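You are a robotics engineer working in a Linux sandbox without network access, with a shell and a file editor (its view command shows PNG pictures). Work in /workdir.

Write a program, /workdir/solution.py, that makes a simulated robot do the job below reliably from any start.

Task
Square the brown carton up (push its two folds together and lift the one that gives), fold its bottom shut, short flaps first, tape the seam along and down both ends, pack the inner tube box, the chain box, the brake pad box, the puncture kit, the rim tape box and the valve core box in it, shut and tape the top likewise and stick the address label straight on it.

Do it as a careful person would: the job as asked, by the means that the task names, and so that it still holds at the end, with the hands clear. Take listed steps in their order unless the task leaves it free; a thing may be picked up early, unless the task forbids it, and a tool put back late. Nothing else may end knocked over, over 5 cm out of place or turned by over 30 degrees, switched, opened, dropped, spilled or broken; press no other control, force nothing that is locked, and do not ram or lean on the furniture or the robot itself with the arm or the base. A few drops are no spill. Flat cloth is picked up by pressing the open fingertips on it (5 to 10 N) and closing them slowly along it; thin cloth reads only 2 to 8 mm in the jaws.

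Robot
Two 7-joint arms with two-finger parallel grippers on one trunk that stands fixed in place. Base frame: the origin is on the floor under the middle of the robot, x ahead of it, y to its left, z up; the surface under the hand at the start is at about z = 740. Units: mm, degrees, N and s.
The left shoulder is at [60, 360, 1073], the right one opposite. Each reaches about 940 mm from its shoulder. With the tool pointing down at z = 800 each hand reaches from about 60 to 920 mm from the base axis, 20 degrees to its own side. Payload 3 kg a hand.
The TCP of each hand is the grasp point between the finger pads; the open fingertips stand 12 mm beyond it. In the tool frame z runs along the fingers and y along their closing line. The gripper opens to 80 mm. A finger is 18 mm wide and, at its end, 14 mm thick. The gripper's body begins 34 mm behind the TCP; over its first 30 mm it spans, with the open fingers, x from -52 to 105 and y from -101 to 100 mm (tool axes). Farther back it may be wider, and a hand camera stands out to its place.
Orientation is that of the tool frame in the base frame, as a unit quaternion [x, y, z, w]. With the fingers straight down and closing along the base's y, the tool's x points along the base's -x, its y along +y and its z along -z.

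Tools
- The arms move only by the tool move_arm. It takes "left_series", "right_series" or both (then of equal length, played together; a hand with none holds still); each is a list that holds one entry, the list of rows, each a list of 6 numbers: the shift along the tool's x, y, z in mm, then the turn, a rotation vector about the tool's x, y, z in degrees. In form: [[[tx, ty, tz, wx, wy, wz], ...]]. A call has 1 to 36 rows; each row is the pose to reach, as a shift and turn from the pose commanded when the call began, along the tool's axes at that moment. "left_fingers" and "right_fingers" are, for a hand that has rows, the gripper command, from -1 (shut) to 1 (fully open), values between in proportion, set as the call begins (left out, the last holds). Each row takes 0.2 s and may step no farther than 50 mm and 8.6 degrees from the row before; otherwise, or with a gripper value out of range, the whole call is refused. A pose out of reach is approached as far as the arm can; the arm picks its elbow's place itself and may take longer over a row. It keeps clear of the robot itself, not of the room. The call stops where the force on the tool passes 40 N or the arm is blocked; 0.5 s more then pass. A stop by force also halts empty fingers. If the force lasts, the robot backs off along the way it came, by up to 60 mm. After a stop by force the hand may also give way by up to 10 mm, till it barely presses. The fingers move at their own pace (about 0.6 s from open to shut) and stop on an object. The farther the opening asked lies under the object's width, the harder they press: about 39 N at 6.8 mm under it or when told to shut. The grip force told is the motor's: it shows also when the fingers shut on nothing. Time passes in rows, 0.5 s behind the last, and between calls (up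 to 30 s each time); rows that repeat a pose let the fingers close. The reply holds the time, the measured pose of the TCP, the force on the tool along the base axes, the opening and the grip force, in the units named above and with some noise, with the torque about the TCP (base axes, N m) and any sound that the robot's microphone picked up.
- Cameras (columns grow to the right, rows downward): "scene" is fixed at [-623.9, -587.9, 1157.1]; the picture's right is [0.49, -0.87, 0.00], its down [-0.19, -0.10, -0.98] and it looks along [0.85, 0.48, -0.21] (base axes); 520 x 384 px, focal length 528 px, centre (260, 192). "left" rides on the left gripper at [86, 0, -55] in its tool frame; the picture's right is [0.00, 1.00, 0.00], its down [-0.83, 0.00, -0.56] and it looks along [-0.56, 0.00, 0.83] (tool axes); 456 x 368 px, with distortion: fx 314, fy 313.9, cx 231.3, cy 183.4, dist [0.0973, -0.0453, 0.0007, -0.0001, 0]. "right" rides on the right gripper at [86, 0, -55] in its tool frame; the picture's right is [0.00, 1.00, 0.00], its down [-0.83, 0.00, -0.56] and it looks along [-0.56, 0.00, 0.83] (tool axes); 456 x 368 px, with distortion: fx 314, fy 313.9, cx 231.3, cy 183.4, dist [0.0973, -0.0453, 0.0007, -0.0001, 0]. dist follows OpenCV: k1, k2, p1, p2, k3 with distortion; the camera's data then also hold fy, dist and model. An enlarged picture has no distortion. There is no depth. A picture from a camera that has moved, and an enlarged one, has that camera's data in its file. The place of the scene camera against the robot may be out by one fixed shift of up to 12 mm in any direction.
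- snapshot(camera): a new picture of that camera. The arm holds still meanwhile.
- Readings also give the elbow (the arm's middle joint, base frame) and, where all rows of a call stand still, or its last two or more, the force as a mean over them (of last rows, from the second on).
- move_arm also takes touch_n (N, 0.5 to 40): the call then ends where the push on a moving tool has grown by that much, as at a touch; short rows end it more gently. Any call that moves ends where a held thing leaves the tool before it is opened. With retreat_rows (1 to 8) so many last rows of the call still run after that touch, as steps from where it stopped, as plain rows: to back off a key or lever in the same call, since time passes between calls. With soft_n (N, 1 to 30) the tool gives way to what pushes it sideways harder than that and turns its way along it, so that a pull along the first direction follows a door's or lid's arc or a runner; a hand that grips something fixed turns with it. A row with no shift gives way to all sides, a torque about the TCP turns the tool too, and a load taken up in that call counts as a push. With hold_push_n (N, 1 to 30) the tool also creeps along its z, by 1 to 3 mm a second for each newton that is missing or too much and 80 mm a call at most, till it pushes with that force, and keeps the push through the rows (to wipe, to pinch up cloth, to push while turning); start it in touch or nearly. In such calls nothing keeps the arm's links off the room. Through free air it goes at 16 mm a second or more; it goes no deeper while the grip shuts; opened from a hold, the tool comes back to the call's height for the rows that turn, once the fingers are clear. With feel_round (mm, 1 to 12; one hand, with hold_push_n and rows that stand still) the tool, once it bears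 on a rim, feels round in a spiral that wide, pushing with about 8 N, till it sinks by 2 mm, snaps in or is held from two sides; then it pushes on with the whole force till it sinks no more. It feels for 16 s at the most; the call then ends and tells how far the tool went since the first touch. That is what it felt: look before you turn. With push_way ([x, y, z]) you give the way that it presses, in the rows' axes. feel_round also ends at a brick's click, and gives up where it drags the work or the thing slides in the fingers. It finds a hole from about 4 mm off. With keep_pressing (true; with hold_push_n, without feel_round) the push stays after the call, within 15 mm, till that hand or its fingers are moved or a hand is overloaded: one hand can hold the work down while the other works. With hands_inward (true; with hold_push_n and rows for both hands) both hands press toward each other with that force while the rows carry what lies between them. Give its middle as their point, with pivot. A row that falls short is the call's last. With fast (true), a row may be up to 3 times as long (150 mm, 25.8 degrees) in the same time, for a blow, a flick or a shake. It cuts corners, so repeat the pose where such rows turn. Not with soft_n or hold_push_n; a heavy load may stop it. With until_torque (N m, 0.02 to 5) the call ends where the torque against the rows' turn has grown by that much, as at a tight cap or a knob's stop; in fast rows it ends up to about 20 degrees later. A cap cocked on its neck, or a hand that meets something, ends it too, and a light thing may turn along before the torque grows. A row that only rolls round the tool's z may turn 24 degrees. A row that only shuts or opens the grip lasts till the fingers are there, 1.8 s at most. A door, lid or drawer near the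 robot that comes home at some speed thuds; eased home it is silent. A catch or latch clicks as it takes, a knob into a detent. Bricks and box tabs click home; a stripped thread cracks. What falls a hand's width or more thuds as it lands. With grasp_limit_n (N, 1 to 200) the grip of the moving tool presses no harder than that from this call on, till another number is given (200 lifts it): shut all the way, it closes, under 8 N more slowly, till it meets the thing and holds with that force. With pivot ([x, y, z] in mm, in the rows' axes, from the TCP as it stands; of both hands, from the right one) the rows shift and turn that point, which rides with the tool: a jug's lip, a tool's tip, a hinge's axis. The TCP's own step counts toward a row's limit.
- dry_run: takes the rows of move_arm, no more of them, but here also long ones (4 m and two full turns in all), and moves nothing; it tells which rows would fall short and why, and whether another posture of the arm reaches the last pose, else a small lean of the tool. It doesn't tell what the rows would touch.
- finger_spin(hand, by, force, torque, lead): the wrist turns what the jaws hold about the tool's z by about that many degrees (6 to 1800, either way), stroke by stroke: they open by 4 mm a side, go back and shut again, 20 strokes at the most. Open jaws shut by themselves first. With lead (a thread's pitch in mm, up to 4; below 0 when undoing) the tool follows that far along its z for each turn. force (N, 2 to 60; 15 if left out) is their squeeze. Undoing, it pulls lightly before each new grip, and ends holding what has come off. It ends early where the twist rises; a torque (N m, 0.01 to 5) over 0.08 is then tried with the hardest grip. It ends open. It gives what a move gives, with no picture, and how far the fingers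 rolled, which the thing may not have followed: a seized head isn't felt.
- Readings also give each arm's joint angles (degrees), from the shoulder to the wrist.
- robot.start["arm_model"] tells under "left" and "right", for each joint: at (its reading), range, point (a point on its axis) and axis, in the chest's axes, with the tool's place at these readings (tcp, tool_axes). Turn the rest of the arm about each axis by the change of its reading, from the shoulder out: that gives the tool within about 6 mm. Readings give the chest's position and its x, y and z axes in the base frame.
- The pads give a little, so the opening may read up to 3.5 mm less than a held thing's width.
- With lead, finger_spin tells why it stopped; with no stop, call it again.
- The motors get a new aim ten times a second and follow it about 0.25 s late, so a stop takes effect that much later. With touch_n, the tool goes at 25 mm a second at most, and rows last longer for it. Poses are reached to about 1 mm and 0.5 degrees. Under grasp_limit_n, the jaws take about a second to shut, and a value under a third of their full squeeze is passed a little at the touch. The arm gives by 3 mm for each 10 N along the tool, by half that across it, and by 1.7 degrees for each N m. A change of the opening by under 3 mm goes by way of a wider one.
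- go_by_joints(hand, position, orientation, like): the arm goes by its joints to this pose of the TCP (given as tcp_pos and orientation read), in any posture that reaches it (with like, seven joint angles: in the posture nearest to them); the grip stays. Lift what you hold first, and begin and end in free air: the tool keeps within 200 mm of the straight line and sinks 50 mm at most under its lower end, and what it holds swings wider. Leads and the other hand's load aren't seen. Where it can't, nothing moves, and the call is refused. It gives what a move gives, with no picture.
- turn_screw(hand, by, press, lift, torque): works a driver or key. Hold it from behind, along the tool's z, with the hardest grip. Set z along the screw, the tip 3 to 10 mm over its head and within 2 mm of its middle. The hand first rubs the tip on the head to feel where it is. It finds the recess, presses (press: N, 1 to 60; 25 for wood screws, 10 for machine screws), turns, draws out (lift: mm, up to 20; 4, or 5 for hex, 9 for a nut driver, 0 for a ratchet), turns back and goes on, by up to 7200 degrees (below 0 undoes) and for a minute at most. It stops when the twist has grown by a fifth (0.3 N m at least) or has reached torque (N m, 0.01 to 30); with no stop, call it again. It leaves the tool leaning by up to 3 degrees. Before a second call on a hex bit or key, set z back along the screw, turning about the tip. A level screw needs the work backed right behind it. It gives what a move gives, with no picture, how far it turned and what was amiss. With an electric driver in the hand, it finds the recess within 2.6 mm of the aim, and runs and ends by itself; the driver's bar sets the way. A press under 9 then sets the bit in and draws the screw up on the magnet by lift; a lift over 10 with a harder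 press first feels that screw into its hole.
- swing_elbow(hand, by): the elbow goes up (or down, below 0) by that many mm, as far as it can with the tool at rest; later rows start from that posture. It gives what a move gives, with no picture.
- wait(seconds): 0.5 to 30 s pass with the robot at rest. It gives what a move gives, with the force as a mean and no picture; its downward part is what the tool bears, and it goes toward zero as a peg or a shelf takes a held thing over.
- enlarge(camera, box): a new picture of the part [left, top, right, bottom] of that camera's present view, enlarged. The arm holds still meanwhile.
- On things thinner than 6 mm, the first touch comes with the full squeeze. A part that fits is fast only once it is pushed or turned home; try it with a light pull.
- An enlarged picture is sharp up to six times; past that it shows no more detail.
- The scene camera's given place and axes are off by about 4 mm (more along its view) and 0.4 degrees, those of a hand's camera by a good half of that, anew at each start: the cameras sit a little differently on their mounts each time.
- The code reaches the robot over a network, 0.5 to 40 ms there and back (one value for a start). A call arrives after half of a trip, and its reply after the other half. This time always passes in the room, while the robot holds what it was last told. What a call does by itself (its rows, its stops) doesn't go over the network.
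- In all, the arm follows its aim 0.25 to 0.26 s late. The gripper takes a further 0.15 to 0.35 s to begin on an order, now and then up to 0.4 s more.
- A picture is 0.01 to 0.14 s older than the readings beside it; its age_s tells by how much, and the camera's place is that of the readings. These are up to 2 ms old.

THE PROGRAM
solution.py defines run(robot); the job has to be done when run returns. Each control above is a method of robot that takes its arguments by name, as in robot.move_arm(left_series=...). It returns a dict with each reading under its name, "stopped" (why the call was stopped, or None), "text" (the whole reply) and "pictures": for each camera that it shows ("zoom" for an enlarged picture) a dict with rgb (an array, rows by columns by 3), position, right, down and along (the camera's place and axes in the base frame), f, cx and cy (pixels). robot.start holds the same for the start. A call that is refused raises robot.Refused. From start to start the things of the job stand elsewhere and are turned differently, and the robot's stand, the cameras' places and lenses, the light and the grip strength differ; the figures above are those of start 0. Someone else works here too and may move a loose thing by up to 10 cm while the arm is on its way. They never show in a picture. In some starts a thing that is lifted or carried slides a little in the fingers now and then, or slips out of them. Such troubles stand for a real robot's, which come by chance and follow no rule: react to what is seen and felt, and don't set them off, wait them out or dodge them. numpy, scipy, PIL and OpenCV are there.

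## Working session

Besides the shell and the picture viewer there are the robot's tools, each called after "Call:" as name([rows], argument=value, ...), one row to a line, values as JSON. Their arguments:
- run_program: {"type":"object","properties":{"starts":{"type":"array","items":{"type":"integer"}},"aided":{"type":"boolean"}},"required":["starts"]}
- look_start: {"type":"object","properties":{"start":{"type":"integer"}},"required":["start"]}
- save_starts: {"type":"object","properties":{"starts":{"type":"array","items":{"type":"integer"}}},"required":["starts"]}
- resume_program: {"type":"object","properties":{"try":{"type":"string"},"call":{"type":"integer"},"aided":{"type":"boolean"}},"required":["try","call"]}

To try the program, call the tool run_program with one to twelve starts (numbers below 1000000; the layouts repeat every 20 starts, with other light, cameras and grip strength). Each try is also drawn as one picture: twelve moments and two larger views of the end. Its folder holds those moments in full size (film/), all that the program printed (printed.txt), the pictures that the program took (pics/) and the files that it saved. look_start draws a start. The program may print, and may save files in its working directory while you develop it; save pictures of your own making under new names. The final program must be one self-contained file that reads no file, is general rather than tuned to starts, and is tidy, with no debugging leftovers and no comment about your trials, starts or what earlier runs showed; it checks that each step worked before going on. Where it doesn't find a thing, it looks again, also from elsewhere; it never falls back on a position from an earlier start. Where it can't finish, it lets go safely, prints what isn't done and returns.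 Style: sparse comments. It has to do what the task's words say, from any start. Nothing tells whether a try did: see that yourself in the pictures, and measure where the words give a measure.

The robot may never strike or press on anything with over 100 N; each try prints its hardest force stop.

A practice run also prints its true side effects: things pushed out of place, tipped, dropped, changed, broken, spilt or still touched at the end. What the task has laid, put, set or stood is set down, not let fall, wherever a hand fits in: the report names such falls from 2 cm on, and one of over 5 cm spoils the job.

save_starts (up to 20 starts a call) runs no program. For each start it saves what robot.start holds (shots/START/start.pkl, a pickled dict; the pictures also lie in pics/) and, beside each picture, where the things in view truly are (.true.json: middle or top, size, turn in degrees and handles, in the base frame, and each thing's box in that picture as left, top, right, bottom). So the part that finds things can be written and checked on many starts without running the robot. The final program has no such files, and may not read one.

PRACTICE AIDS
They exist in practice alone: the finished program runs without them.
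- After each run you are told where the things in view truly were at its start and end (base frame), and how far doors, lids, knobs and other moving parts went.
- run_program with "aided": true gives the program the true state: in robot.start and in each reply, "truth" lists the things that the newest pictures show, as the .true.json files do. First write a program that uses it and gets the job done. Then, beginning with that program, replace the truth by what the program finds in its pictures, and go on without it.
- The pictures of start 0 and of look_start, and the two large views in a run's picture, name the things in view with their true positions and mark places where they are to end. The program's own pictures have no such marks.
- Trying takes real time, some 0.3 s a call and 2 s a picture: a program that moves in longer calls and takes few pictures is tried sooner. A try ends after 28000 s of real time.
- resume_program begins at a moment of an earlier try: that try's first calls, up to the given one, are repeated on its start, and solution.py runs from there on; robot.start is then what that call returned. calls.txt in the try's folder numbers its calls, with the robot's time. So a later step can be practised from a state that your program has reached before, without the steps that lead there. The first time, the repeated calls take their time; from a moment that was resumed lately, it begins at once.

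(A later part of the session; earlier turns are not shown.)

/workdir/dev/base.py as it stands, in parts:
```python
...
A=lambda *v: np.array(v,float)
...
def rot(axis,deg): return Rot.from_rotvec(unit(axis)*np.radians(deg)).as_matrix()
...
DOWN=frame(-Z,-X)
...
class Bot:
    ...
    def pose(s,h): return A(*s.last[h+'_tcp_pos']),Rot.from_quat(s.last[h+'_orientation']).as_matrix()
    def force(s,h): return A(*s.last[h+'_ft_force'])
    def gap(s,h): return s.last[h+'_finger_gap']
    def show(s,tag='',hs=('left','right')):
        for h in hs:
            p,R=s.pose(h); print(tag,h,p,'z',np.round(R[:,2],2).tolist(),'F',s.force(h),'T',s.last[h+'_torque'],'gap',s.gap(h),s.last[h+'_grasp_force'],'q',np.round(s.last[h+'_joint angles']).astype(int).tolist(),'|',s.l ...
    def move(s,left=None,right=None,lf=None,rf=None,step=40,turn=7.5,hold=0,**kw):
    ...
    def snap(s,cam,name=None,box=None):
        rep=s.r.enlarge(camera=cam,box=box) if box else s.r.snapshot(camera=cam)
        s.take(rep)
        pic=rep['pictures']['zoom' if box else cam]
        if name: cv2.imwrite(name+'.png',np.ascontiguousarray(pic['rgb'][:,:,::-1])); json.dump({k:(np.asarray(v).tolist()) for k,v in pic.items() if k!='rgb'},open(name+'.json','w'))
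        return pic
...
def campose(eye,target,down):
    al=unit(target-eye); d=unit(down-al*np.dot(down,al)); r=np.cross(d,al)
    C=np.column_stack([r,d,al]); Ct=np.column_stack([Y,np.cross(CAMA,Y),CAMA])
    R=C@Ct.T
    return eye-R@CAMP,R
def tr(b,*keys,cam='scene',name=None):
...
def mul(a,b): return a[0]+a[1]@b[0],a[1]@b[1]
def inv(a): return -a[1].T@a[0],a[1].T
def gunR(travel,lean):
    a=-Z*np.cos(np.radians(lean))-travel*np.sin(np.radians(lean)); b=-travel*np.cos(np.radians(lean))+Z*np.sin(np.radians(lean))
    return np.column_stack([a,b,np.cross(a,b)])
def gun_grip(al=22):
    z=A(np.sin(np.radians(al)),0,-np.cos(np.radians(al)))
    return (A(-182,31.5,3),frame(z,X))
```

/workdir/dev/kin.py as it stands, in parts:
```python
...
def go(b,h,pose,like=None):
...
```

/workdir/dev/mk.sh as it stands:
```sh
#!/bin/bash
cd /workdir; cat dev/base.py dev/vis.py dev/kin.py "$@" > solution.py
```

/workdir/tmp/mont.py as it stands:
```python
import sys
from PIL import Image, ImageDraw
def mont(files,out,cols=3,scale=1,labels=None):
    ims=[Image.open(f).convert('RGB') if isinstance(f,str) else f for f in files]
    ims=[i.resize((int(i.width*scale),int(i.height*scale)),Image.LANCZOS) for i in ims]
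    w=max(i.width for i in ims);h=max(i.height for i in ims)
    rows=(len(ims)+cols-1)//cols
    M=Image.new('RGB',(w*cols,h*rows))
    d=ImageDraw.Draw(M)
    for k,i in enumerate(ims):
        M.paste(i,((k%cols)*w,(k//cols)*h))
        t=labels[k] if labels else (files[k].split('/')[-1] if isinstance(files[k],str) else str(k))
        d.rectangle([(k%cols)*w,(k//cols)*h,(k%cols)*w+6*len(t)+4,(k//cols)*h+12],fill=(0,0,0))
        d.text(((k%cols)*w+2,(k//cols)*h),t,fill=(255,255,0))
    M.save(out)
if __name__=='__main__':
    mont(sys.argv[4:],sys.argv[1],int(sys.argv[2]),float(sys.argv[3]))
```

Call:
run_program(starts=[2], aided=true)

```text
start 2: the program ran to its end; ended at 20 s after 10 calls; force stops 1, the hardest at 40 N; side effects: none; picture: runs/008_start2/film.png
truly, at the start (base frame, mm): brown carton middle [423.0, 100.0, 742.0], turned -90.0 degrees; inner tube box middle [420.0, 412.0, 761.0], turned 117.0 degrees; brown carton inside top [378.0, 100.0, 818.0], turned -90.0 degrees; chain box middle [314.0, 415.0, 754.0], turned 84.0 degrees; brake pad box middle [600.0, 31.0, 755.0], turned -131.0 degrees; puncture kit middle [638.0, 167.0, 751.0], turned -103.0 degrees; rim tape box middle [671.0, 353.0, 752.0], turned 77.0 degrees; valve core box middle [512.0, 381.0, 752.0], turned -127.0 degrees; address label middle [423.0, -410.0, 815.0], turned -90.0 degrees; brown carton back top flap middle [512.0, -50.0, 751.0], turned to 0.0 degrees (shut 90.0, open 0.0); brown carton back wall middle [423.0, -50.0, 751.0], turned to 178.0 degrees (shut 90.0, open 0.0); brown carton back bottom flap middle [334.0, -50.0, 751.0], turned to 0.0 degrees (shut 90.0, open 0.0); brown carton front top flap middle [512.0, 100.0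, 742.0], turned to 0.0 degrees (shut 90.0, open 0.0); red tape gun middle [452.0, -254.0, 769.0], turned 0.0 degrees; brown carton left top flap middle [508.0, 135.0, 748.0], turned to 0.0 degrees (shut 90.0, open 0.0); brown carton left wall middle [423.0, 135.0, 748.0], turned to 2.0 degrees (shut 90.0, open 0.0)
truly, at the end (base frame, mm): brown carton middle [410.0, 96.0, 746.0], turned -89.0 degrees; inner tube box middle [420.0, 412.0, 761.0], turned 117.0 degrees; brown carton inside top [366.0, 93.0, 822.0], turned -89.0 degrees; chain box middle [314.0, 415.0, 754.0], turned 84.0 degrees; brake pad box middle [600.0, 31.0, 755.0], turned -131.0 degrees; puncture kit middle [638.0, 167.0, 751.0], turned -103.0 degrees; rim tape box middle [671.0, 353.0, 752.0], turned 77.0 degrees; valve core box middle [512.0, 381.0, 752.0], turned -127.0 degrees; address label middle [423.0, -410.0, 815.0], turned -90.0 degrees; brown carton left wall middle [410.0, 131.0, 753.0], turned to 2.0 degrees (shut 90.0, open 0.0); brown carton front bottom flap middle [321.0, 95.0, 746.0], turned to -0.0 degrees (shut 90.0, open 0.0); brown carton left bottom flap middle [325.0, 130.0, 753.0], turned to 0.1 degrees (shut 90.0, open 0.0); brown carton back wall middle [412.0, -54.0, 749.0], turned to 178.0 degrees (shut 90.0, open 0.0); brown carton left top flap middle [495.0, 131.0, 753.0], turned to 0.1 degrees (shut 90.0, open 0.0); brown carton front top flap middle [499.0, 97.0, 746.0], turned to 0.2 degrees (shut 90.0, open 0.0); brown carton back bottom flap middle [323.0, -55.0, 749.0], turned to 0.4 degrees (shut 90.0, open 0.0)
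truly, parts that move: brown carton back top flap turns from 90 (shut) to 0 (open) degrees: 0 at the start, 0 to 0 on the way, 0 at the end; brown carton back wall turns from 90 (shut) to 0 (open) degrees: 178 at the start, 178 to 178 on the way, 178 at the end; brown carton back bottom flap turns from 90 (shut) to 0 (open) degrees: 0 at the start, 0 to 0.4 on the way, 0.4 at the end; brown carton front top flap turns from 90 (shut) to 0 (open) degrees: 0 at the start, 0 to 0.2 on the way, 0.2 at the end; brown carton left top flap turns from 90 (shut) to 0 (open) degrees: 0 at the start, 0 to 0.1 on the way, 0.1 at the end; brown carton left wall turns from 90 (shut) to 0 (open) degrees: 2 at the start, 2 to 2 on the way, 2 at the end; brown carton front bottom flap turns from 90 (shut) to 0 (open) degrees: 0 at the start, 0 to 0 on the way, -0 at the end; brown carton left bottom flap turns from 90 (shut) to 0 (open) degrees: 0.1 at the start, 0.1 to 0.1 on the way, 0.1 at the end
 right [ 410.2 -269.9  873.6] z [0.17, -0.0, -0.98] F [-0.4 -0.3 -0.5] T [-0.02, 0.0, 0.02] gap 50.2 0.0 q [18, -8, -7, 169, -17, 10, -152] | None
STOP stopped in row 7 (right hand): the force on the tool passed its limit at 40 N (the readings are from after the stop); the commanded pose is now the measured one
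 right [ 408.3 -269.8  782.9] z [0.17, -0.01, -0.98] F [ 0.1 -0.9 -0.3] T [0.01, 0.01, -0.02] gap 50.2 0.0 q [39, 19, -35, 159, -64, -10, -109] | stopped in row 7 (right hand): the force on the tool passed its limit at 40 N (the readings are from after the stop); the commanded pose is now the measured one
 right [ 408.2 -268.7  783.2] z [0.17, 0.0, -0.98] F [-0.5 -0.4  0.7] T [0.03, -0.2, -0.03] gap 21.9 39.1 q [38, 19, -35, 159, -64, -11, -109] | None
 right [ 410.3 -270.4 1002.1] z [0.17, 0.01, -0.99] F [ 0.3 -0.1 -4.3] T [-0.09, 0.29, 0.01] gap 21.9 38.7 q [17, -33, -2, 164, -5, 40, -161] | None
    C[423.0, 100.0, 742.0] y-90.0 t0 bbf=0 btf=0 bw=178 red tape gun[454.0, -253.0, 988.0] y0.0 t0
 right [ 426.4   -2.6 1031.7] z [-0.98, 0.06, -0.17] F [-0.5  0.9 -3.7] T [-0.15, -0.07, -0.03] gap 21.9 39.2 q [18, 38, 14, 85, 37, 125, -162] | None
    C[423.0, 100.0, 742.0] y-90.0 t0 bbf=0 btf=0 bw=178 fbf=0 ftf=0 lw=2 red tape gun[413.0, 28.0, 996.0] y89.0 t90
GO stopped (right hand): the held thing left the tool; the commanded pose is now the measured one
 left [381.3  67.3 903.8] z [0.22, -0.23, -0.95] F [ 0.4 -0.7  0.5] T [0.04, -0.03, 0.02] gap 80.3 0.1 q [30, -4, 15, 161, 15, 4, -14] | stopped (right hand): the held thing left the tool; the commanded pose is now the measured one
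 right [ 425.6   -2.4 1033.5] z [-0.98, 0.05, -0.17] F [-0.8 -0.2  0.2] T [0.03, -0.01, -0.08] gap 0.2 29.5 q [18, 39, 14, 84, 37, 125, -161] | stopped (right hand): the held thing left the tool; the commanded pose is now the measured one
```

```bash
cd /workdir; sed -i 's/return (A(-182,31.5,3),frame(z,X))/return (A(-194,31.5,1),frame(z,X))/' dev/base.py
cat > dev/e1.py <<'E'
def run(robot):
    b=Bot(robot)
    G=(A(592,-302,770),np.eye(3)); GT=gun_grip(10)
    p,R=mul(G,GT)
    b.move(left=(A(450,400,1050),DOWN),rf=50)
    go(b,'right',(p+100*Z,R),like=[0,16,8,160,-24,5,-148]); b.show(hs=['right'])
    b.move(right=(p,R),step=15); b.show(hs=['right'])
    b.move(rf=0,hold=5); b.show(hs=['right'])
    b.move(right=(p+230*Z,R),step=15,hold=4); b.show(hs=['right']); tr(b,'gun')
    T=lambda p,lean: mul((A(*p),gunR(-X,lean)),GT)
    go(b,'left',campose(A(440,330,900),A(440,100,790),-Z)); b.show()
    q=T((490,0,850),20)
    go(b,'right',q,like=[24,15,4,136,114,66,-175]); b.show(hs=['right']); tr(b,'gun',name='s0')
    b.snap('left','a0')
E
dev/mk.sh dev/e1.py
```

```text
(no output)
```

Call:
run_program(starts=[2], aided=true)

```text
start 2: the program ran to its end; ended at 21 s after 10 calls; force stops 3, the hardest at 40 N; side effects: tape gun is still touched; tube box is still touched; picture: runs/009_start2/film.png
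truly, at the start (base frame, mm): brown carton middle [423.0, 100.0, 742.0], turned -90.0 degrees; inner tube box middle [420.0, 412.0, 761.0], turned 117.0 degrees; brown carton inside top [378.0, 100.0, 818.0], turned -90.0 degrees; chain box middle [314.0, 415.0, 754.0], turned 84.0 degrees; brake pad box middle [600.0, 31.0, 755.0], turned -131.0 degrees; puncture kit middle [638.0, 167.0, 751.0], turned -103.0 degrees; rim tape box middle [671.0, 353.0, 752.0], turned 77.0 degrees; valve core box middle [512.0, 381.0, 752.0], turned -127.0 degrees; address label middle [423.0, -410.0, 815.0], turned -90.0 degrees; brown carton back top flap middle [512.0, -50.0, 751.0], turned to 0.0 degrees (shut 90.0, open 0.0); brown carton back wall middle [423.0, -50.0, 751.0], turned to 178.0 degrees (shut 90.0, open 0.0); brown carton back bottom flap middle [334.0, -50.0, 751.0], turned to 0.0 degrees (shut 90.0, open 0.0); brown carton front top flap middle [512.0, 100.0, 742.0], turned to 0.0 degrees (shut 90.0, open 0.0); red tape gun middle [452.0, -254.0, 769.0], turned 0.0 degrees; brown carton left top flap middle [508.0, 135.0, 748.0], turned to 0.0 degrees (shut 90.0, open 0.0); brown carton left wall middle [423.0, 135.0, 748.0], turned to 2.0 degrees (shut 90.0, open 0.0)
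truly, at the end (base frame, mm): brown carton middle [423.0, 100.0, 742.0], turned -90.0 degrees; inner tube box middle [421.0, 413.0, 761.0], turned 117.0 degrees; brown carton inside top [378.0, 100.0, 818.0], turned -90.0 degrees; chain box middle [314.0, 415.0, 754.0], turned 84.0 degrees; brake pad box middle [600.0, 31.0, 755.0], turned -131.0 degrees; puncture kit middle [638.0, 167.0, 751.0], turned -103.0 degrees; rim tape box middle [671.0, 353.0, 752.0], turned 77.0 degrees; address label middle [423.0, -410.0, 815.0], turned -90.0 degrees; red tape gun middle [488.0, 10.0, 997.0], turned 2.0 degrees; brown carton left wall middle [423.0, 135.0, 748.0], turned to 2.0 degrees (shut 90.0, open 0.0); brown carton left top flap middle [508.0, 135.0, 748.0], turned to 0.0 degrees (shut 90.0, open 0.0); brown carton left bottom flap middle [338.0, 135.0, 748.0], turned to 0.0 degrees (shut 90.0, open 0.0); brown carton front top flap middle [512.0, 100.0, 742.0], turned to 0.0 degrees (shut 90.0, open 0.0); brown carton front bottom flap middle [334.0, 100.0, 742.0], turned to 0.0 degrees (shut 90.0, open 0.0); sprocket spacer middle [553.0, 505.0, 755.0], turned -90.0 degrees; brown carton back wall middle [423.0, -50.0, 751.0], turned to 178.0 degrees (shut 90.0, open 0.0)
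truly, parts that move: brown carton back top flap turns from 90 (shut) to 0 (open) degrees: 0 at the start, 0 to 0 on the way, 0 at the end; brown carton back wall turns from 90 (shut) to 0 (open) degrees: 178 at the start, 178 to 178 on the way, 178 at the end; brown carton back bottom flap turns from 90 (shut) to 0 (open) degrees: 0 at the start, 0 to 0 on the way, 0 at the end; brown carton front top flap turns from 90 (shut) to 0 (open) degrees: 0 at the start, 0 to 0 on the way, 0 at the end; brown carton left top flap turns from 90 (shut) to 0 (open) degrees: 0 at the start, 0 to 0 on the way, 0 at the end; brown carton left wall turns from 90 (shut) to 0 (open) degrees: 2 at the start, 2 to 2 on the way, 2 at the end; brown carton left bottom flap turns from 90 (shut) to 0 (open) degrees: 0 at the start, 0 to 0 on the way, 0 at the end; brown carton front bottom flap turns from 90 (shut) to 0 (open) degrees: 0 at the start, 0 to 0 on the way, 0 at the end
 right [ 397.6 -270.5  870.9] z [0.17, -0.0, -0.99] F [0.2 0.1 0.8] T [-0.02, -0.02, -0.02] gap 50.2 0.0 q [20, -10, -9, 170, -21, 10, -149] | None
STOP stopped in row 7 (right hand): the force on the tool passed its limit at 40 N (the readings are from after the stop); the commanded pose is now the measured one
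 right [ 395.8 -269.4  778.8] z [0.18, -0.02, -0.98] F [ 0.7 -0.8  0.9] T [0.04, 0.05, -0.02] gap 50.2 0.0 q [21, 18, -18, 152, -105, -4, -71] | stopped in row 7 (right hand): the force on the tool passed its limit at 40 N (the readings are from after the stop); the commanded pose is now the measured one
STOP stopped in row 6 (right hand): the force on the tool passed its limit at 40 N (the readings are from after the stop); the commanded pose is now the measured one
 right [ 395.2 -268.6  780.1] z [0.18, -0.01, -0.98] F [-0.1  0.   0.5] T [-0.1, 0.15, -0.03] gap 22.2 38.3 q [20, 18, -17, 151, -107, -4, -69] | stopped in row 6 (right hand): the force on the tool passed its limit at 40 N (the readings are from after the stop); the commanded pose is now the measured one
 right [ 399.6 -271.5 1000. ] z [0.17, 0.01, -0.99] F [ 0.6 -0.7 -4.1] T [-0.08, 0.33, -0.01] gap 22.0 39.1 q [24, -35, -10, 166, -12, 40, -156] | None
    C[423.0, 100.0, 742.0] y-90.0 t0 bbf=0 btf=0 bw=178 red tape gun[454.0, -254.0, 989.0] y0.0 t1
GO stopped (left hand): the force on the tool passed its limit at 40 N (the readings are from after the stop); the commanded pose is now the measured one
 left [431.9 264.4 834.4] z [-0.11, -0.99, 0.05] F [ 0.7 -0.5  1.2] T [0.02, -0.01, 0.0] gap 80.3 0.1 q [-20, 37, 2, 134, 67, 95, 5] | stopped (left hand): the force on the tool passed its limit at 40 N (the readings are from after the stop); the commanded pose is now the measured one
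 right [ 399.7 -271.4 1000.1] z [0.17, 0.01, -0.99] F [ 1.   0.2 -3.4] T [-0.09, 0.3, 0.01] gap 22.0 39.3 q [24, -36, -10, 166, -12, 40, -156] | stopped (left hand): the force on the tool passed its limit at 40 N (the readings are from after the stop); the commanded pose is now the measured one
 right [ 453.2   -0.9 1042.8] z [0.05, 0.98, -0.17] F [ 0.8 -0.1 -4.9] T [-0.03, 0.23, -0.04] gap 22.0 39.5 q [28, -3, -1, 144, 108, 64, -163] | None
    C[423.0, 100.0, 742.0] y-90.0 t0 fbf=0 ftf=0 lbf=0 ltf=0 lw=2 red tape gun[488.0, 10.0, 997.0] y2.0 t90
```

```bash
cd /workdir; cat > dev/e1.py <<'E'
def run(robot):
    b=Bot(robot)
    G=(A(592,-302,770),np.eye(3)); GT=gun_grip(0)
    p,R=mul(G,GT)
    b.move(right=(A(450,-300,1050),DOWN),rf=50)
    go(b,'left',campose(A(330,-20,880),A(400,-270,780),Z)); b.show()
    b.snap('left','a0',[130,110,330,260])
    go(b,'right',(p+100*Z,R),like=[0,16,8,160,-24,5,-148]); b.show(hs=['right'])
    for z in (40,20,15,10,5,0):
        b.move(right=(p+z*Z,R),step=5,hold=2); b.show(hs=['right'])
    b.snap('left','a1',[130,110,330,260])
    b.move(rf=0,hold=5); b.show(hs=['right'])
    b.snap('left','a2',[130,110,330,260])
E
dev/mk.sh dev/e1.py
```

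```text
(no output)
```

Call:
run_program(starts=[2])

```text
start 2: the program ran to its end; ended at 22 s after 13 calls; force stops 1, the hardest at 40 N; side effects: tape gun is still touched; address label feed is still touched; picture: runs/010_start2/film.png
truly, at the start (base frame, mm): brown carton middle [423.0, 100.0, 742.0], turned -90.0 degrees; inner tube box middle [420.0, 412.0, 761.0], turned 117.0 degrees; brown carton inside top [378.0, 100.0, 818.0], turned -90.0 degrees; chain box middle [314.0, 415.0, 754.0], turned 84.0 degrees; brake pad box middle [600.0, 31.0, 755.0], turned -131.0 degrees; puncture kit middle [638.0, 167.0, 751.0], turned -103.0 degrees; rim tape box middle [671.0, 353.0, 752.0], turned 77.0 degrees; valve core box middle [512.0, 381.0, 752.0], turned -127.0 degrees; address label middle [423.0, -410.0, 815.0], turned -90.0 degrees; brown carton back top flap middle [512.0, -50.0, 751.0], turned to 0.0 degrees (shut 90.0, open 0.0); brown carton back wall middle [423.0, -50.0, 751.0], turned to 178.0 degrees (shut 90.0, open 0.0); brown carton back bottom flap middle [334.0, -50.0, 751.0], turned to 0.0 degrees (shut 90.0, open 0.0); brown carton front top flap middle [512.0, 100.0, 742.0], turned to 0.0 degrees (shut 90.0, open 0.0); red tape gun middle [452.0, -254.0, 769.0], turned 0.0 degrees; brown carton left top flap middle [508.0, 135.0, 748.0], turned to 0.0 degrees (shut 90.0, open 0.0); brown carton left wall middle [423.0, 135.0, 748.0], turned to 2.0 degrees (shut 90.0, open 0.0)
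truly, at the end (base frame, mm): brown carton middle [423.0, 100.0, 742.0], turned -90.0 degrees; inner tube box middle [420.0, 412.0, 761.0], turned 117.0 degrees; brown carton inside top [378.0, 100.0, 818.0], turned -90.0 degrees; chain box middle [314.0, 415.0, 754.0], turned 84.0 degrees; brake pad box middle [600.0, 31.0, 755.0], turned -131.0 degrees; puncture kit middle [638.0, 167.0, 751.0], turned -103.0 degrees; rim tape box middle [671.0, 353.0, 752.0], turned 77.0 degrees; valve core box middle [512.0, 381.0, 752.0], turned -127.0 degrees; red tape gun middle [452.0, -255.0, 769.0], turned -1.0 degrees; brown carton right bottom flap middle [338.0, -85.0, 744.0], turned to -0.0 degrees (shut 90.0, open 0.0); label feeder middle [449.0, -410.0, 777.0], turned -90.0 degrees; brown carton back bottom flap middle [334.0, -50.0, 751.0], turned to 0.0 degrees (shut 90.0, open 0.0); brown carton back wall middle [423.0, -50.0, 751.0], turned to 178.0 degrees (shut 90.0, open 0.0); brown carton back top flap middle [512.0, -50.0, 751.0], turned to 0.0 degrees (shut 90.0, open 0.0); brown carton front bottom flap middle [334.0, 100.0, 742.0], turned to 0.0 degrees (shut 90.0, open 0.0); brown carton left bottom flap middle [338.0, 135.0, 748.0], turned to 0.0 degrees (shut 90.0, open 0.0)
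truly, parts that move: brown carton back top flap turns from 90 (shut) to 0 (open) degrees: 0 at the start, 0 to 0 on the way, 0 at the end; brown carton back wall turns from 90 (shut) to 0 (open) degrees: 178 at the start, 178 to 178 on the way, 178 at the end; brown carton back bottom flap turns from 90 (shut) to 0 (open) degrees: 0 at the start, 0 to 0 on the way, 0 at the end; brown carton front top flap turns from 90 (shut) to 0 (open) degrees: 0 at the start, 0 to 0 on the way, 0 at the end; brown carton left top flap turns from 90 (shut) to 0 (open) degrees: 0 at the start, 0 to 0 on the way, 0 at the end; brown carton left wall turns from 90 (shut) to 0 (open) degrees: 2 at the start, 2 to 2 on the way, 2 at the end; brown carton left bottom flap turns from 90 (shut) to 0 (open) degrees: 0 at the start, 0 to 0 on the way, 0 at the end; brown carton front bottom flap turns from 90 (shut) to 0 (open) degrees: 0 at the start, 0 to 0 on the way, 0 at the end
 left [ 357.3 -118.6  883.4] z [0.15, -0.55, -0.82] F [-0.6 -0.8 -0.7] T [0.0, -0.01, -0.01] gap 80.3 0.2 q [61, 18, 4, 129, 103, 4, -112] | None
 right [ 449.6 -301.8 1049.2] z [0.0, 0.0, -1.0] F [0.1 0.4 0.7] T [0.0, -0.02, 0.0] gap 50.2 0.1 q [18, -26, -9, 148, -5, 58, 12] | None
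 right [ 397.9 -270.5  870.9] z [0.0, -0.0, -1.0] F [-0.3  0.6 -0.5] T [0.02, -0.01, 0.02] gap 50.2 0.0 q [15, -9, 0, 165, 0, 23, -165] | None
 right [ 398.1 -270.3  810.9] z [0.0, -0.0, -1.0] F [ 0.6 -1.1  1. ] T [0.0, 0.0, -0.03] gap 50.2 0.1 q [14, 5, 0, 164, -1, 10, -164] | None
 right [ 397.5 -270.4  791. ] z [0.0, -0.0, -1.0] F [ 0.5  0.3 -0.1] T [-0.06, -0.01, 0.01] gap 50.2 0.1 q [14, 10, 0, 164, -1, 6, -164] | None
 right [ 397.9 -270.1  785. ] z [0.0, -0.0, -1.0] F [-0.2 -0.4  0.9] T [-0.03, 0.01, 0.02] gap 50.2 0.2 q [14, 11, 0, 163, -2, 5, -164] | None
STOP stopped in row 3 (right hand): the force on the tool passed its limit at 40 N (the readings are from after the stop); the commanded pose is now the measured one
 right [ 397.4 -270.6  780.5] z [-0.0, -0.01, -1.0] F [ 0.  -0.8  0.5] T [0.01, 0.02, -0.01] gap 50.2 0.0 q [15, 12, -1, 163, -2, 5, -163] | stopped in row 3 (right hand): the force on the tool passed its limit at 40 N (the readings are from after the stop); the commanded pose is now the measured one
 right [ 398.3 -271.1  779.5] z [0.0, -0.02, -1.0] F [-4.7 -0.3  9.5] T [-0.73, -0.18, -0.36] gap 50.2 0.0 q [18, 13, -3, 163, -3, 4, -162] | None
 right [ 398.8 -271.6  778.3] z [0.01, -0.03, -1.0] F [-6.2 -2.3 17.2] T [-1.23, -0.16, -0.37] gap 50.2 0.1 q [22, 13, -7, 163, -4, 4, -160] | None
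 right [ 398.6 -271.4  778.8] z [0.01, -0.02, -1.0] F [-5.8 -3.4 18.4] T [-0.3, -0.39, -0.21] gap 21.9 39.1 q [20, 13, -5, 163, -4, 4, -161] | None
```

```bash
cd /workdir; cat > tmp/v.sh <<'E'
#!/bin/bash
# usage: v.sh cols scale pattern...   (latest run)
d=$(ls -d /workdir/runs/*/ | sort | tail -1); c=$1; s=$2; shift 2; cd $d; f=""; for p in "$@"; do f="$f $(ls -v $p.png)"; done; python3 /workdir/tmp/mont.py /workdir/tmp/m.png $c $s $f
E
chmod +x tmp/v.sh; tmp/v.sh 3 1 'a?'
```

```text
(no output)
```

View /workdir/tmp/m.png

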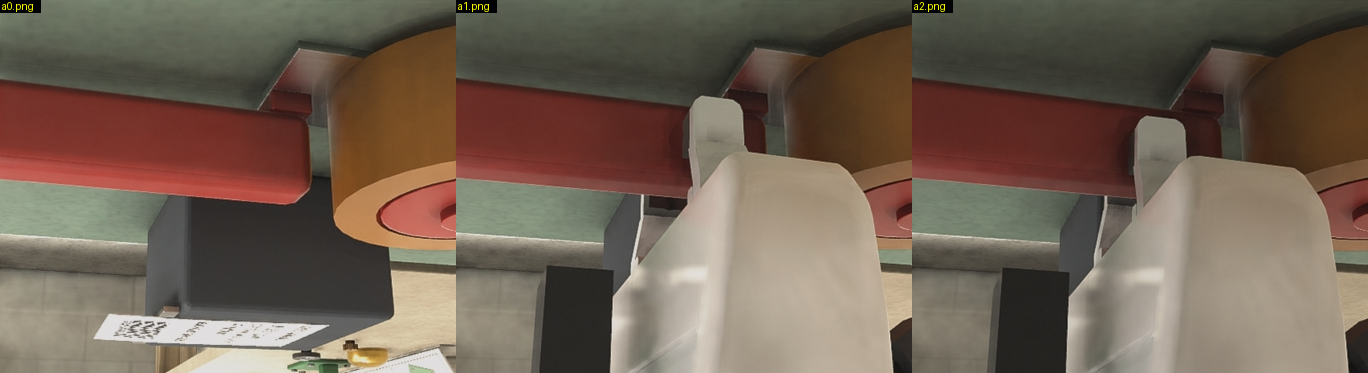

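```bash
cd /workdir; cat > dev/e1.py <<'E'
def run(robot):
    b=Bot(robot)
    G=(A(592,-302,770),np.eye(3)); GT=(A(-182,31.5,2),gun_grip(10)[1])
    p,R=mul(G,GT); R1=rot(X,-8)@R
    b.move(left=(A(450,400,1050),DOWN),rf=50)
    go(b,'right',(p+100*Z,R1),like=[0,16,8,160,-24,5,-148]); b.show(hs=['right'])
    b.move(right=(p,R1),step=15); b.show(hs=['right'])
    b.move(rf=0,hold=5); b.show(hs=['right'])
    b.move(right=(p+230*Z,R),step=15,hold=4); b.show(hs=['right']); tr(b,'gun')
    T=lambda p,lean: mul((A(*p),gunR(-X,lean)),GT)
    go(b,'left',campose(A(440,260,930),A(440,0,780),-Z)); b.show()
    q=T((490,0,850),20)
    go(b,'right',q,like=[24,15,4,136,114,66,-175]); b.show(hs=['right']); tr(b,'gun',name='s0')
    b.move(right=T((490,0,785),20))
    b.snap('left','a0',[130,100,330,260])
    b.move(right=T((490,0,750),20),touch_n=5); b.show(hs=['right'])
    z=mul(b.cmd['right'],inv(GT))[0][2]-1; print('z',z)
    for x in range(485,400,-10):
        b.move(right=T((x,0,z),20),step=5,hold=3); print(x,mul(b.pose('right'),inv(GT))[0],b.force('right'),b.last['right_torque'],b.gap('right'))
        if x in(455,405): b.snap('left','a1_%d'%x,[130,100,330,260])
    print(b.last['text'][-300:])
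E
dev/mk.sh dev/e1.py
```

```text
(no output)
```

Call:
run_program(starts=[2], aided=true)

```text
start 2: the program ran to its end; ended at 37 s after 23 calls; force stops 0; side effects: tape gun is still touched; picture: runs/011_start2/film.png
truly, at the start (base frame, mm): brown carton middle [423.0, 100.0, 742.0], turned -90.0 degrees; inner tube box middle [420.0, 412.0, 761.0], turned 117.0 degrees; brown carton inside top [378.0, 100.0, 818.0], turned -90.0 degrees; chain box middle [314.0, 415.0, 754.0], turned 84.0 degrees; brake pad box middle [600.0, 31.0, 755.0], turned -131.0 degrees; puncture kit middle [638.0, 167.0, 751.0], turned -103.0 degrees; rim tape box middle [671.0, 353.0, 752.0], turned 77.0 degrees; valve core box middle [512.0, 381.0, 752.0], turned -127.0 degrees; address label middle [423.0, -410.0, 815.0], turned -90.0 degrees; brown carton back top flap middle [512.0, -50.0, 751.0], turned to 0.0 degrees (shut 90.0, open 0.0); brown carton back wall middle [423.0, -50.0, 751.0], turned to 178.0 degrees (shut 90.0, open 0.0); brown carton back bottom flap middle [334.0, -50.0, 751.0], turned to 0.0 degrees (shut 90.0, open 0.0); brown carton front top flap middle [512.0, 100.0, 742.0], turned to 0.0 degrees (shut 90.0, open 0.0); red tape gun middle [452.0, -254.0, 769.0], turned 0.0 degrees; brown carton left top flap middle [508.0, 135.0, 748.0], turned to 0.0 degrees (shut 90.0, open 0.0); brown carton left wall middle [423.0, 135.0, 748.0], turned to 2.0 degrees (shut 90.0, open 0.0)
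truly, at the end (base frame, mm): brown carton middle [423.0, 100.0, 742.0], turned -90.0 degrees; inner tube box middle [420.0, 412.0, 761.0], turned 117.0 degrees; brown carton inside top [378.0, 100.0, 818.0], turned -90.0 degrees; chain box middle [314.0, 415.0, 754.0], turned 84.0 degrees; brake pad box middle [600.0, 31.0, 755.0], turned -131.0 degrees; puncture kit middle [638.0, 167.0, 751.0], turned -103.0 degrees; rim tape box middle [671.0, 353.0, 752.0], turned 77.0 degrees; valve core box middle [512.0, 381.0, 752.0], turned -127.0 degrees; red tape gun middle [404.0, 1.0, 915.0], turned 0.0 degrees; brown carton left wall middle [423.0, 135.0, 748.0], turned to 2.0 degrees (shut 90.0, open 0.0); brown carton left top flap middle [508.0, 135.0, 748.0], turned to 0.0 degrees (shut 90.0, open 0.0); brown carton left bottom flap middle [338.0, 135.0, 748.0], turned to 0.0 degrees (shut 90.0, open 0.0); brown carton front top flap middle [512.0, 100.0, 742.0], turned to 0.1 degrees (shut 90.0, open 0.0); brown carton front bottom flap middle [334.0, 100.0, 742.0], turned to 0.0 degrees (shut 90.0, open 0.0); brown carton back bottom flap middle [334.0, -50.0, 751.0], turned to 0.0 degrees (shut 90.0, open 0.0); brown carton back wall middle [423.0, -50.0, 751.0], turned to 178.0 degrees (shut 90.0, open 0.0)
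truly, parts that move: brown carton back top flap turns from 90 (shut) to 0 (open) degrees: 0 at the start, 0 to 0 on the way, 0 at the end; brown carton back wall turns from 90 (shut) to 0 (open) degrees: 178 at the start, 178 to 178 on the way, 178 at the end; brown carton back bottom flap turns from 90 (shut) to 0 (open) degrees: 0 at the start, 0 to 0 on the way, 0 at the end; brown carton front top flap turns from 90 (shut) to 0 (open) degrees: 0 at the start, 0 to 0.1 on the way, 0.1 at the end; brown carton left top flap turns from 90 (shut) to 0 (open) degrees: 0 at the start, 0 to 0 on the way, 0 at the end; brown carton left wall turns from 90 (shut) to 0 (open) degrees: 2 at the start, 2 to 2 on the way, 2 at the end; brown carton left bottom flap turns from 90 (shut) to 0 (open) degrees: 0 at the start, 0 to 0 on the way, 0 at the end; brown carton front bottom flap turns from 90 (shut) to 0 (open) degrees: 0 at the start, 0 to 0 on the way, 0 at the end
166, -38, 17, -134] | None
 right [ 409.6 -269.1  772.7] z [0.17, -0.14, -0.98] F [ 0.1  0.6 -0.4] T [0.0, -0.02, -0.01] gap 50.2 0.1 q [14, 17, -8, 154, -84, 7, -90] | None
 right [ 410.1 -268.3  774.7] z [0.17, -0.13, -0.98] F [1.  1.9 5. ] T [0.3, -0.03, 0.03] gap 22.8 39.1 q [14, 17, -8, 154, -85, 6, -90] | None
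 right [ 409.6 -271.5 1001. ] z [0.17, -0.0, -0.99] F [ 0.3 -0.1 -4.3] T [-0.09, 0.29, 0.01] gap 21.7 38.9 q [24, -33, -10, 164, -13, 40, -156] | None
    C[423.0, 100.0, 742.0] y-90.0 t0 bbf=0 btf=0 bw=178 red tape gun[452.0, -254.0, 998.0] y0.0 t0
 left [440.4 198.8 848.2] z [-0.0, -1.0, 0.07] F [-0.5  1.  -1. ] T [-0.01, 0.01, 0.0] gap 80.3 0.1 q [-13, 34, 5, 139, 81, 93, 8] | None
 right [ 409.6 -271.5 1001.1] z [0.17, -0.0, -0.99] F [-0.4 -0.7 -3.8] T [-0.06, 0.31, -0.01] gap 21.7 38.8 q [24, -33, -10, 164, -13, 40, -156] | None
 right [ 457.5   -1.9 1032. ] z [0.06, 0.99, -0.16] F [ 0.7 -0.1 -4.9] T [0.0, 0.21, -0.04] gap 21.7 39.5 q [29, -1, -2, 144, 109, 65, -165] | None
    C[423.0, 100.0, 742.0] y-90.0 t0 bw=178 fbf=0 ftf=0 lbf=0 ltf=0 lw=2 red tape gun[488.0, 1.0, 998.0] y1.0 t90
STOP stopped in row 1 (right hand): the force on the tool changed by as much as was asked; the commanded pose now lies on the row's line, as far along as the tool got
 right [457.2  -2.2 948.7] z [0.06, 0.99, -0.16] F [-0.7 -0.5 -4.3] T [-0.03, 0.21, 0.04] gap 21.7 39.0 q [23, 11, 3, 142, 112, 68, -176] | stopped in row 1 (right hand): the force on the tool changed by as much as was asked; the commanded pose now lies on the row's line, as far along as the tool got
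z 766.5184319351641
485 [486.3   0.1 766.9] [-0.3 -0.5 -0.8] [-0.04, 0.06, -0.03] 21.7
475 [475.8   0.4 766.9] [-0.5 -0.4  4. ] [-0.1, 0.03, -0.01] 21.7
465 [467.2   0.2 767. ] [ 1.3 -0.1  3.5] [-0.03, -0.17, -0.02] 21.7
455 [456.9   0.8 767. ] [0.2 0.5 3.9] [-0.03, -0.19, -0.05] 21.7
445 [446.3   0.5 766.9] [0.6 0.2 3.2] [0.02, -0.19, 0.0] 21.7
435 [437.1  -0.5 766.8] [ 0.5 -0.7  3.4] [0.0, -0.22, 0.0] 21.7
425 [426.7   0.1 767. ] [0.8 0.  4.3] [0.02, -0.15, -0.01] 21.7
415 [417.7   1.1 767. ] [ 1.4 -0.1  2.7] [0.0, -0.23, -0.03] 21.7
405 [406.8   0.5 766.6] [-0.5  0.4  3.4] [-0.03, -0.15, -0.01] 21.7
_gap: 21.7
right_grasp_force: 39.3
right_joint angles: [25.4, 2.3, 6.6, 154.9, 120.1, 67.9, -181.0]
right_elbow: [140.6, -313.8, 1385.5]
right joints allow a turn about the tool's z of: [300.0, -20.0]
chest position: [0.2, -0.2, 1072.9]
chest axes: [[1.0, 0.0, 0.0], [0.0, 1.0, 0.0], [0.0, 0.0, 1.0]]
```

```bash
cd /workdir; tmp/v.sh 3 1 'a*'
```

```text
(no output)
```

View /workdir/tmp/m.png

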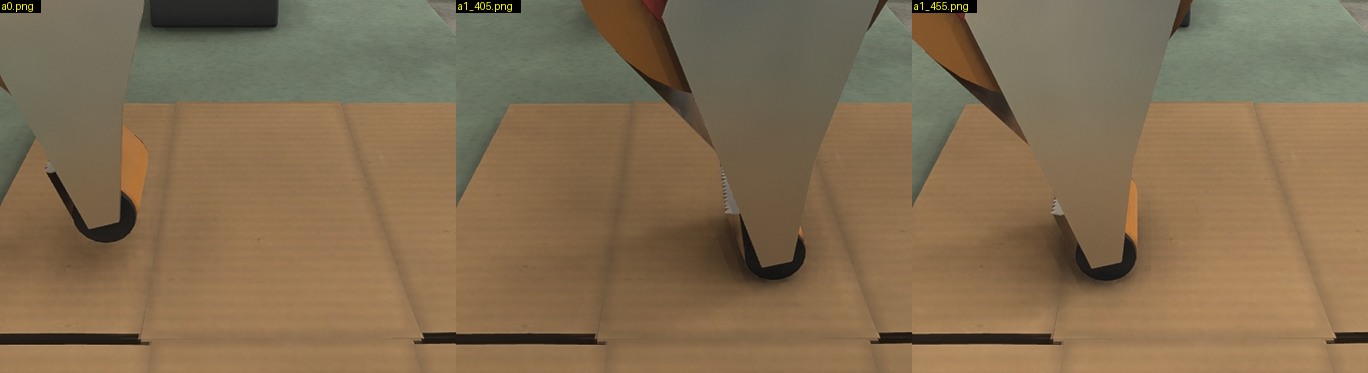

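```bash
cd /workdir; cat > dev/e1.py <<'E'
def run(robot):
    b=Bot(robot)
    GT=(A(-182,31.5,2),gun_grip(10)[1])
    T=lambda p,lean: mul((A(*p),gunR(-X,lean)),GT)
    def rep(t): print(t,mul(b.pose('right'),inv(GT))[0],b.force('right'),b.last['right_torque'],b.gap('right'),b.last.get('sound'))
    for lean,dz in ((20,-3),(-10,-2),(-30,-1)):
        b.move(right=T((405,0,790),20 if lean==20 else lean))
        b.move(right=T((510,0,780),lean))
        b.move(right=T((510,0,766+dz),lean),step=3,hold=6); rep(lean)
        for x in (495,480,450):
            b.move(right=T((x,0,766+dz),lean),step=5,hold=3); rep(x)
        b.snap('left','a%d'%(lean+100),[130,100,330,260])
        b.move(right=T((440,0,790),lean),step=5,hold=3); rep('up')
        b.snap('left','b%d'%(lean+100),[130,100,330,260])
E
dev/mk.sh dev/e1.py
```

```text
(no output)
```

Call:
resume_program(try="011_start2", call=23)

```text
start 2: the program ran to its end; ended at 77 s after 27 calls; force stops 0; side effects: tape gun is still touched; picture: runs/012_start2/film.png
truly, at the start (base frame, mm): brown carton middle [423.0, 100.0, 742.0], turned -90.0 degrees; inner tube box middle [420.0, 412.0, 761.0], turned 117.0 degrees; brown carton inside top [378.0, 100.0, 818.0], turned -90.0 degrees; chain box middle [314.0, 415.0, 754.0], turned 84.0 degrees; brake pad box middle [600.0, 31.0, 755.0], turned -131.0 degrees; puncture kit middle [638.0, 167.0, 751.0], turned -103.0 degrees; rim tape box middle [671.0, 353.0, 752.0], turned 77.0 degrees; valve core box middle [512.0, 381.0, 752.0], turned -127.0 degrees; address label middle [423.0, -410.0, 815.0], turned -90.0 degrees; brown carton back top flap middle [512.0, -50.0, 751.0], turned to 0.0 degrees (shut 90.0, open 0.0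); brown carton back wall middle [423.0, -50.0, 751.0], turned to 178.0 degrees (shut 90.0, open 0.0); brown carton back bottom flap middle [334.0, -50.0, 751.0], turned to 0.0 degrees (shut 90.0, open 0.0); brown carton front top flap middle [512.0, 100.0, 742.0], turned to 0.0 degrees (shut 90.0, open 0.0); red tape gun middle [452.0, -254.0, 769.0], turned 0.0 degrees; brown carton left top flap middle [508.0, 135.0, 748.0], turned to 0.0 degrees (shut 90.0, open 0.0); brown carton left wall middle [423.0, 135.0, 748.0], turned to 2.0 degrees (shut 90.0, open 0.0)
truly, at the end (base frame, mm): brown carton middle [397.0, 100.0, 742.0], turned -90.0 degrees; inner tube box middle [420.0, 412.0, 761.0], turned 117.0 degrees; brown carton inside top [353.0, 100.0, 818.0], turned -90.0 degrees; chain box middle [314.0, 415.0, 754.0], turned 84.0 degrees; brake pad box middle [600.0, 31.0, 755.0], turned -131.0 degrees; puncture kit middle [638.0, 167.0, 751.0], turned -103.0 degrees; rim tape box middle [671.0, 353.0, 752.0], turned 77.0 degrees; valve core box middle [512.0, 381.0, 752.0], turned -127.0 degrees; address label middle [423.0, -410.0, 815.0], turned -90.0 degrees; red tape gun middle [551.0, 1.0, 884.0], turned -179.0 degrees; brown carton left wall middle [398.0, 135.0, 748.0], turned to 2.0 degrees (shut 90.0, open 0.0); brown carton left top flap middle [483.0, 134.0, 748.0], turned to 0.0 degrees (shut 90.0, open 0.0); brown carton front top flap middle [486.0, 99.0, 742.0], turned to 0.1 degrees (shut 90.0, open 0.0); brown carton left bottom flap middle [313.0, 135.0, 748.0], turned to 0.0 degrees (shut 90.0, open 0.0); brown carton front bottom flap middle [309.0, 100.0, 742.0], turned to 0.0 degrees (shut 90.0, open 0.0); brown carton back top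 flap middle [486.0, -51.0, 751.0], turned to 0.4 degrees (shut 90.0, open 0.0)
truly, parts that move: brown carton back top flap turns from 90 (shut) to 0 (open) degrees: 0 at the start, 0 to 0.5 on the way, 0.4 at the end; brown carton back wall turns from 90 (shut) to 0 (open) degrees: 178 at the start, 178 to 178 on the way, 178 at the end; brown carton back bottom flap turns from 90 (shut) to 0 (open) degrees: 0 at the start, 0 to 0 on the way, 0 at the end; brown carton front top flap turns from 90 (shut) to 0 (open) degrees: 0 at the start, 0 to 0.1 on the way, 0.1 at the end; brown carton left top flap turns from 90 (shut) to 0 (open) degrees: 0 at the start, 0 to 0 on the way, 0 at the end; brown carton left wall turns from 90 (shut) to 0 (open) degrees: 2 at the start, 2 to 2 on the way, 2 at the end; brown carton left bottom flap turns from 90 (shut) to 0 (open) degrees: 0 at the start, 0 to 0 on the way, 0 at the end; brown carton front bottom flap turns from 90 (shut) to 0 (open) degrees: 0 at the start, 0 to 0 on the way, 0 at the end
20 [511.8   0.6 766.4] [-1.3 -0.3  9.5] [-0.04, -0.07, 0.02] 22.0 None
495 [500.6  -0.1 766.7] [1.  0.8 8.5] [-0.06, -0.55, -0.01] 22.0 None
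480 [484.3   0.3 766.4] [ 1.3  0.3 10.7] [-0.08, -0.53, 0.02] 22.0 None
450 [455.6   0.9 766.8] [1.2 0.8 7.8] [-0.08, -0.46, -0.07] 22.0 None
up [437.4  -0.8 788. ] [ 0.   0.4 -4.1] [0.03, 0.14, -0.02] 22.0 None
-10 [508.   -0.6 765.6] [1.  0.7 4.8] [0.04, 0.46, 0.01] 22.0 None
495 [492.   -0.3 765.9] [ 0.1 -0.6  4.3] [-0.03, 0.42, -0.02] 22.0 None
480 [477.2  -0.  766.2] [0.4 0.3 4.2] [0.05, 0.46, -0.03] 22.0 None
450 [446.6   0.  766. ] [0.4 0.6 3.7] [0.01, 0.45, 0.01] 22.0 None
up [438.5  -0.7 788.1] [-0.3 -1.1 -4.3] [-0.02, 0.03, 0.01] 22.0 None
-30 [508.1  -0.9 765.6] [1.1 0.  3. ] [0.07, 0.09, 0.01] 22.0 None
495 [493.4  -1.  765.9] [ 0.6 -0.3  2.6] [0.07, 0.09, 0.04] 22.0 None
480 [478.1  -1.1 766.1] [ 0.5 -0.5  3.8] [0.08, 0.12, -0.01] 22.0 None
450 [447.2  -0.5 765.4] [1.8 0.  2.6] [0.08, 0.35, -0.09] 22.0 None
up [438.4  -0.7 788.6] [ 0.2 -0.4 -3.1] [-0.02, -0.04, 0.01] 22.0 None
```

```bash
cd /workdir; tmp/v.sh 3 0.8 'a*' 'b*'
```

```text
(no output)
```

View /workdir/tmp/m.png

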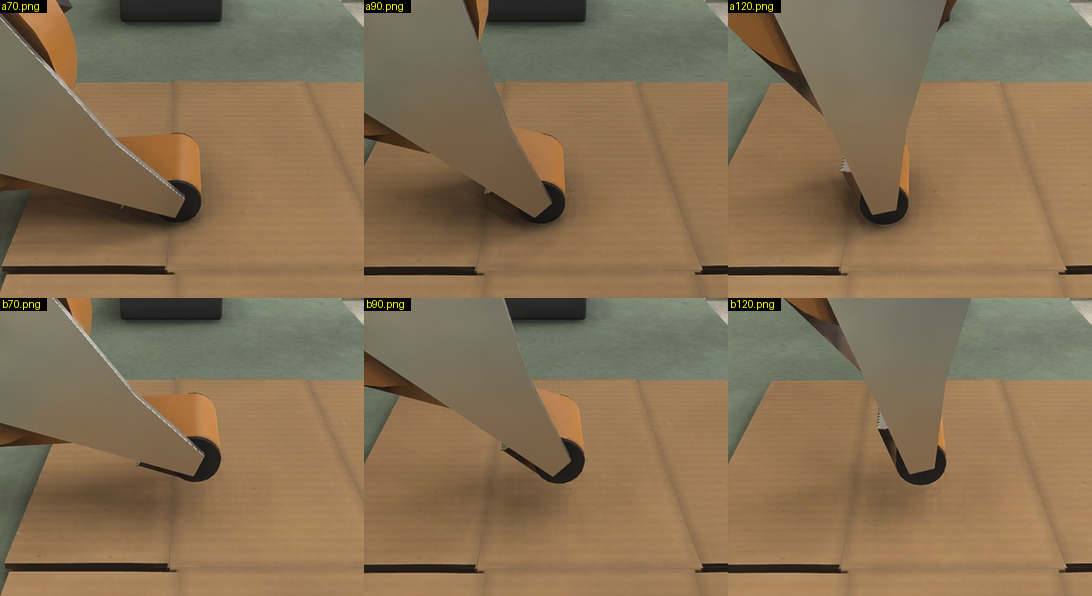

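```bash
cd /workdir; cat > dev/e1.py <<'E'
def run(robot):
    b=Bot(robot)
    GT=(A(-182,31.5,2),gun_grip(10)[1])
    T=lambda p,lean: mul((A(*p),gunR(-X,lean)),GT)
    def rep(t): print(t,mul(b.pose('right'),inv(GT))[0],b.force('right'),b.last['right_torque'],b.gap('right'),b.last.get('sound'))
    b.move(left=campose(A(420,390,970),A(420,135,770),-Z),right=T((405,0,790),20))
    for lean,dz in ((10,-5),(-30,-5)):
        b.move(right=T((430,135,790),lean))
        b.move(right=T((430,135,766+dz),lean),step=3,hold=6); rep(lean)
        for x in (420,405,390,370):
            b.move(right=T((x,135,766+dz),lean),step=5,hold=3); rep(x)
        b.snap('left','a%d'%(lean+100),[130,100,330,260])
        b.move(right=T((370,135,790),lean),step=5,hold=3); rep('up')
        b.snap('left','b%d'%(lean+100),[130,100,330,260])
E
dev/mk.sh dev/e1.py
```

```text
(no output)
```

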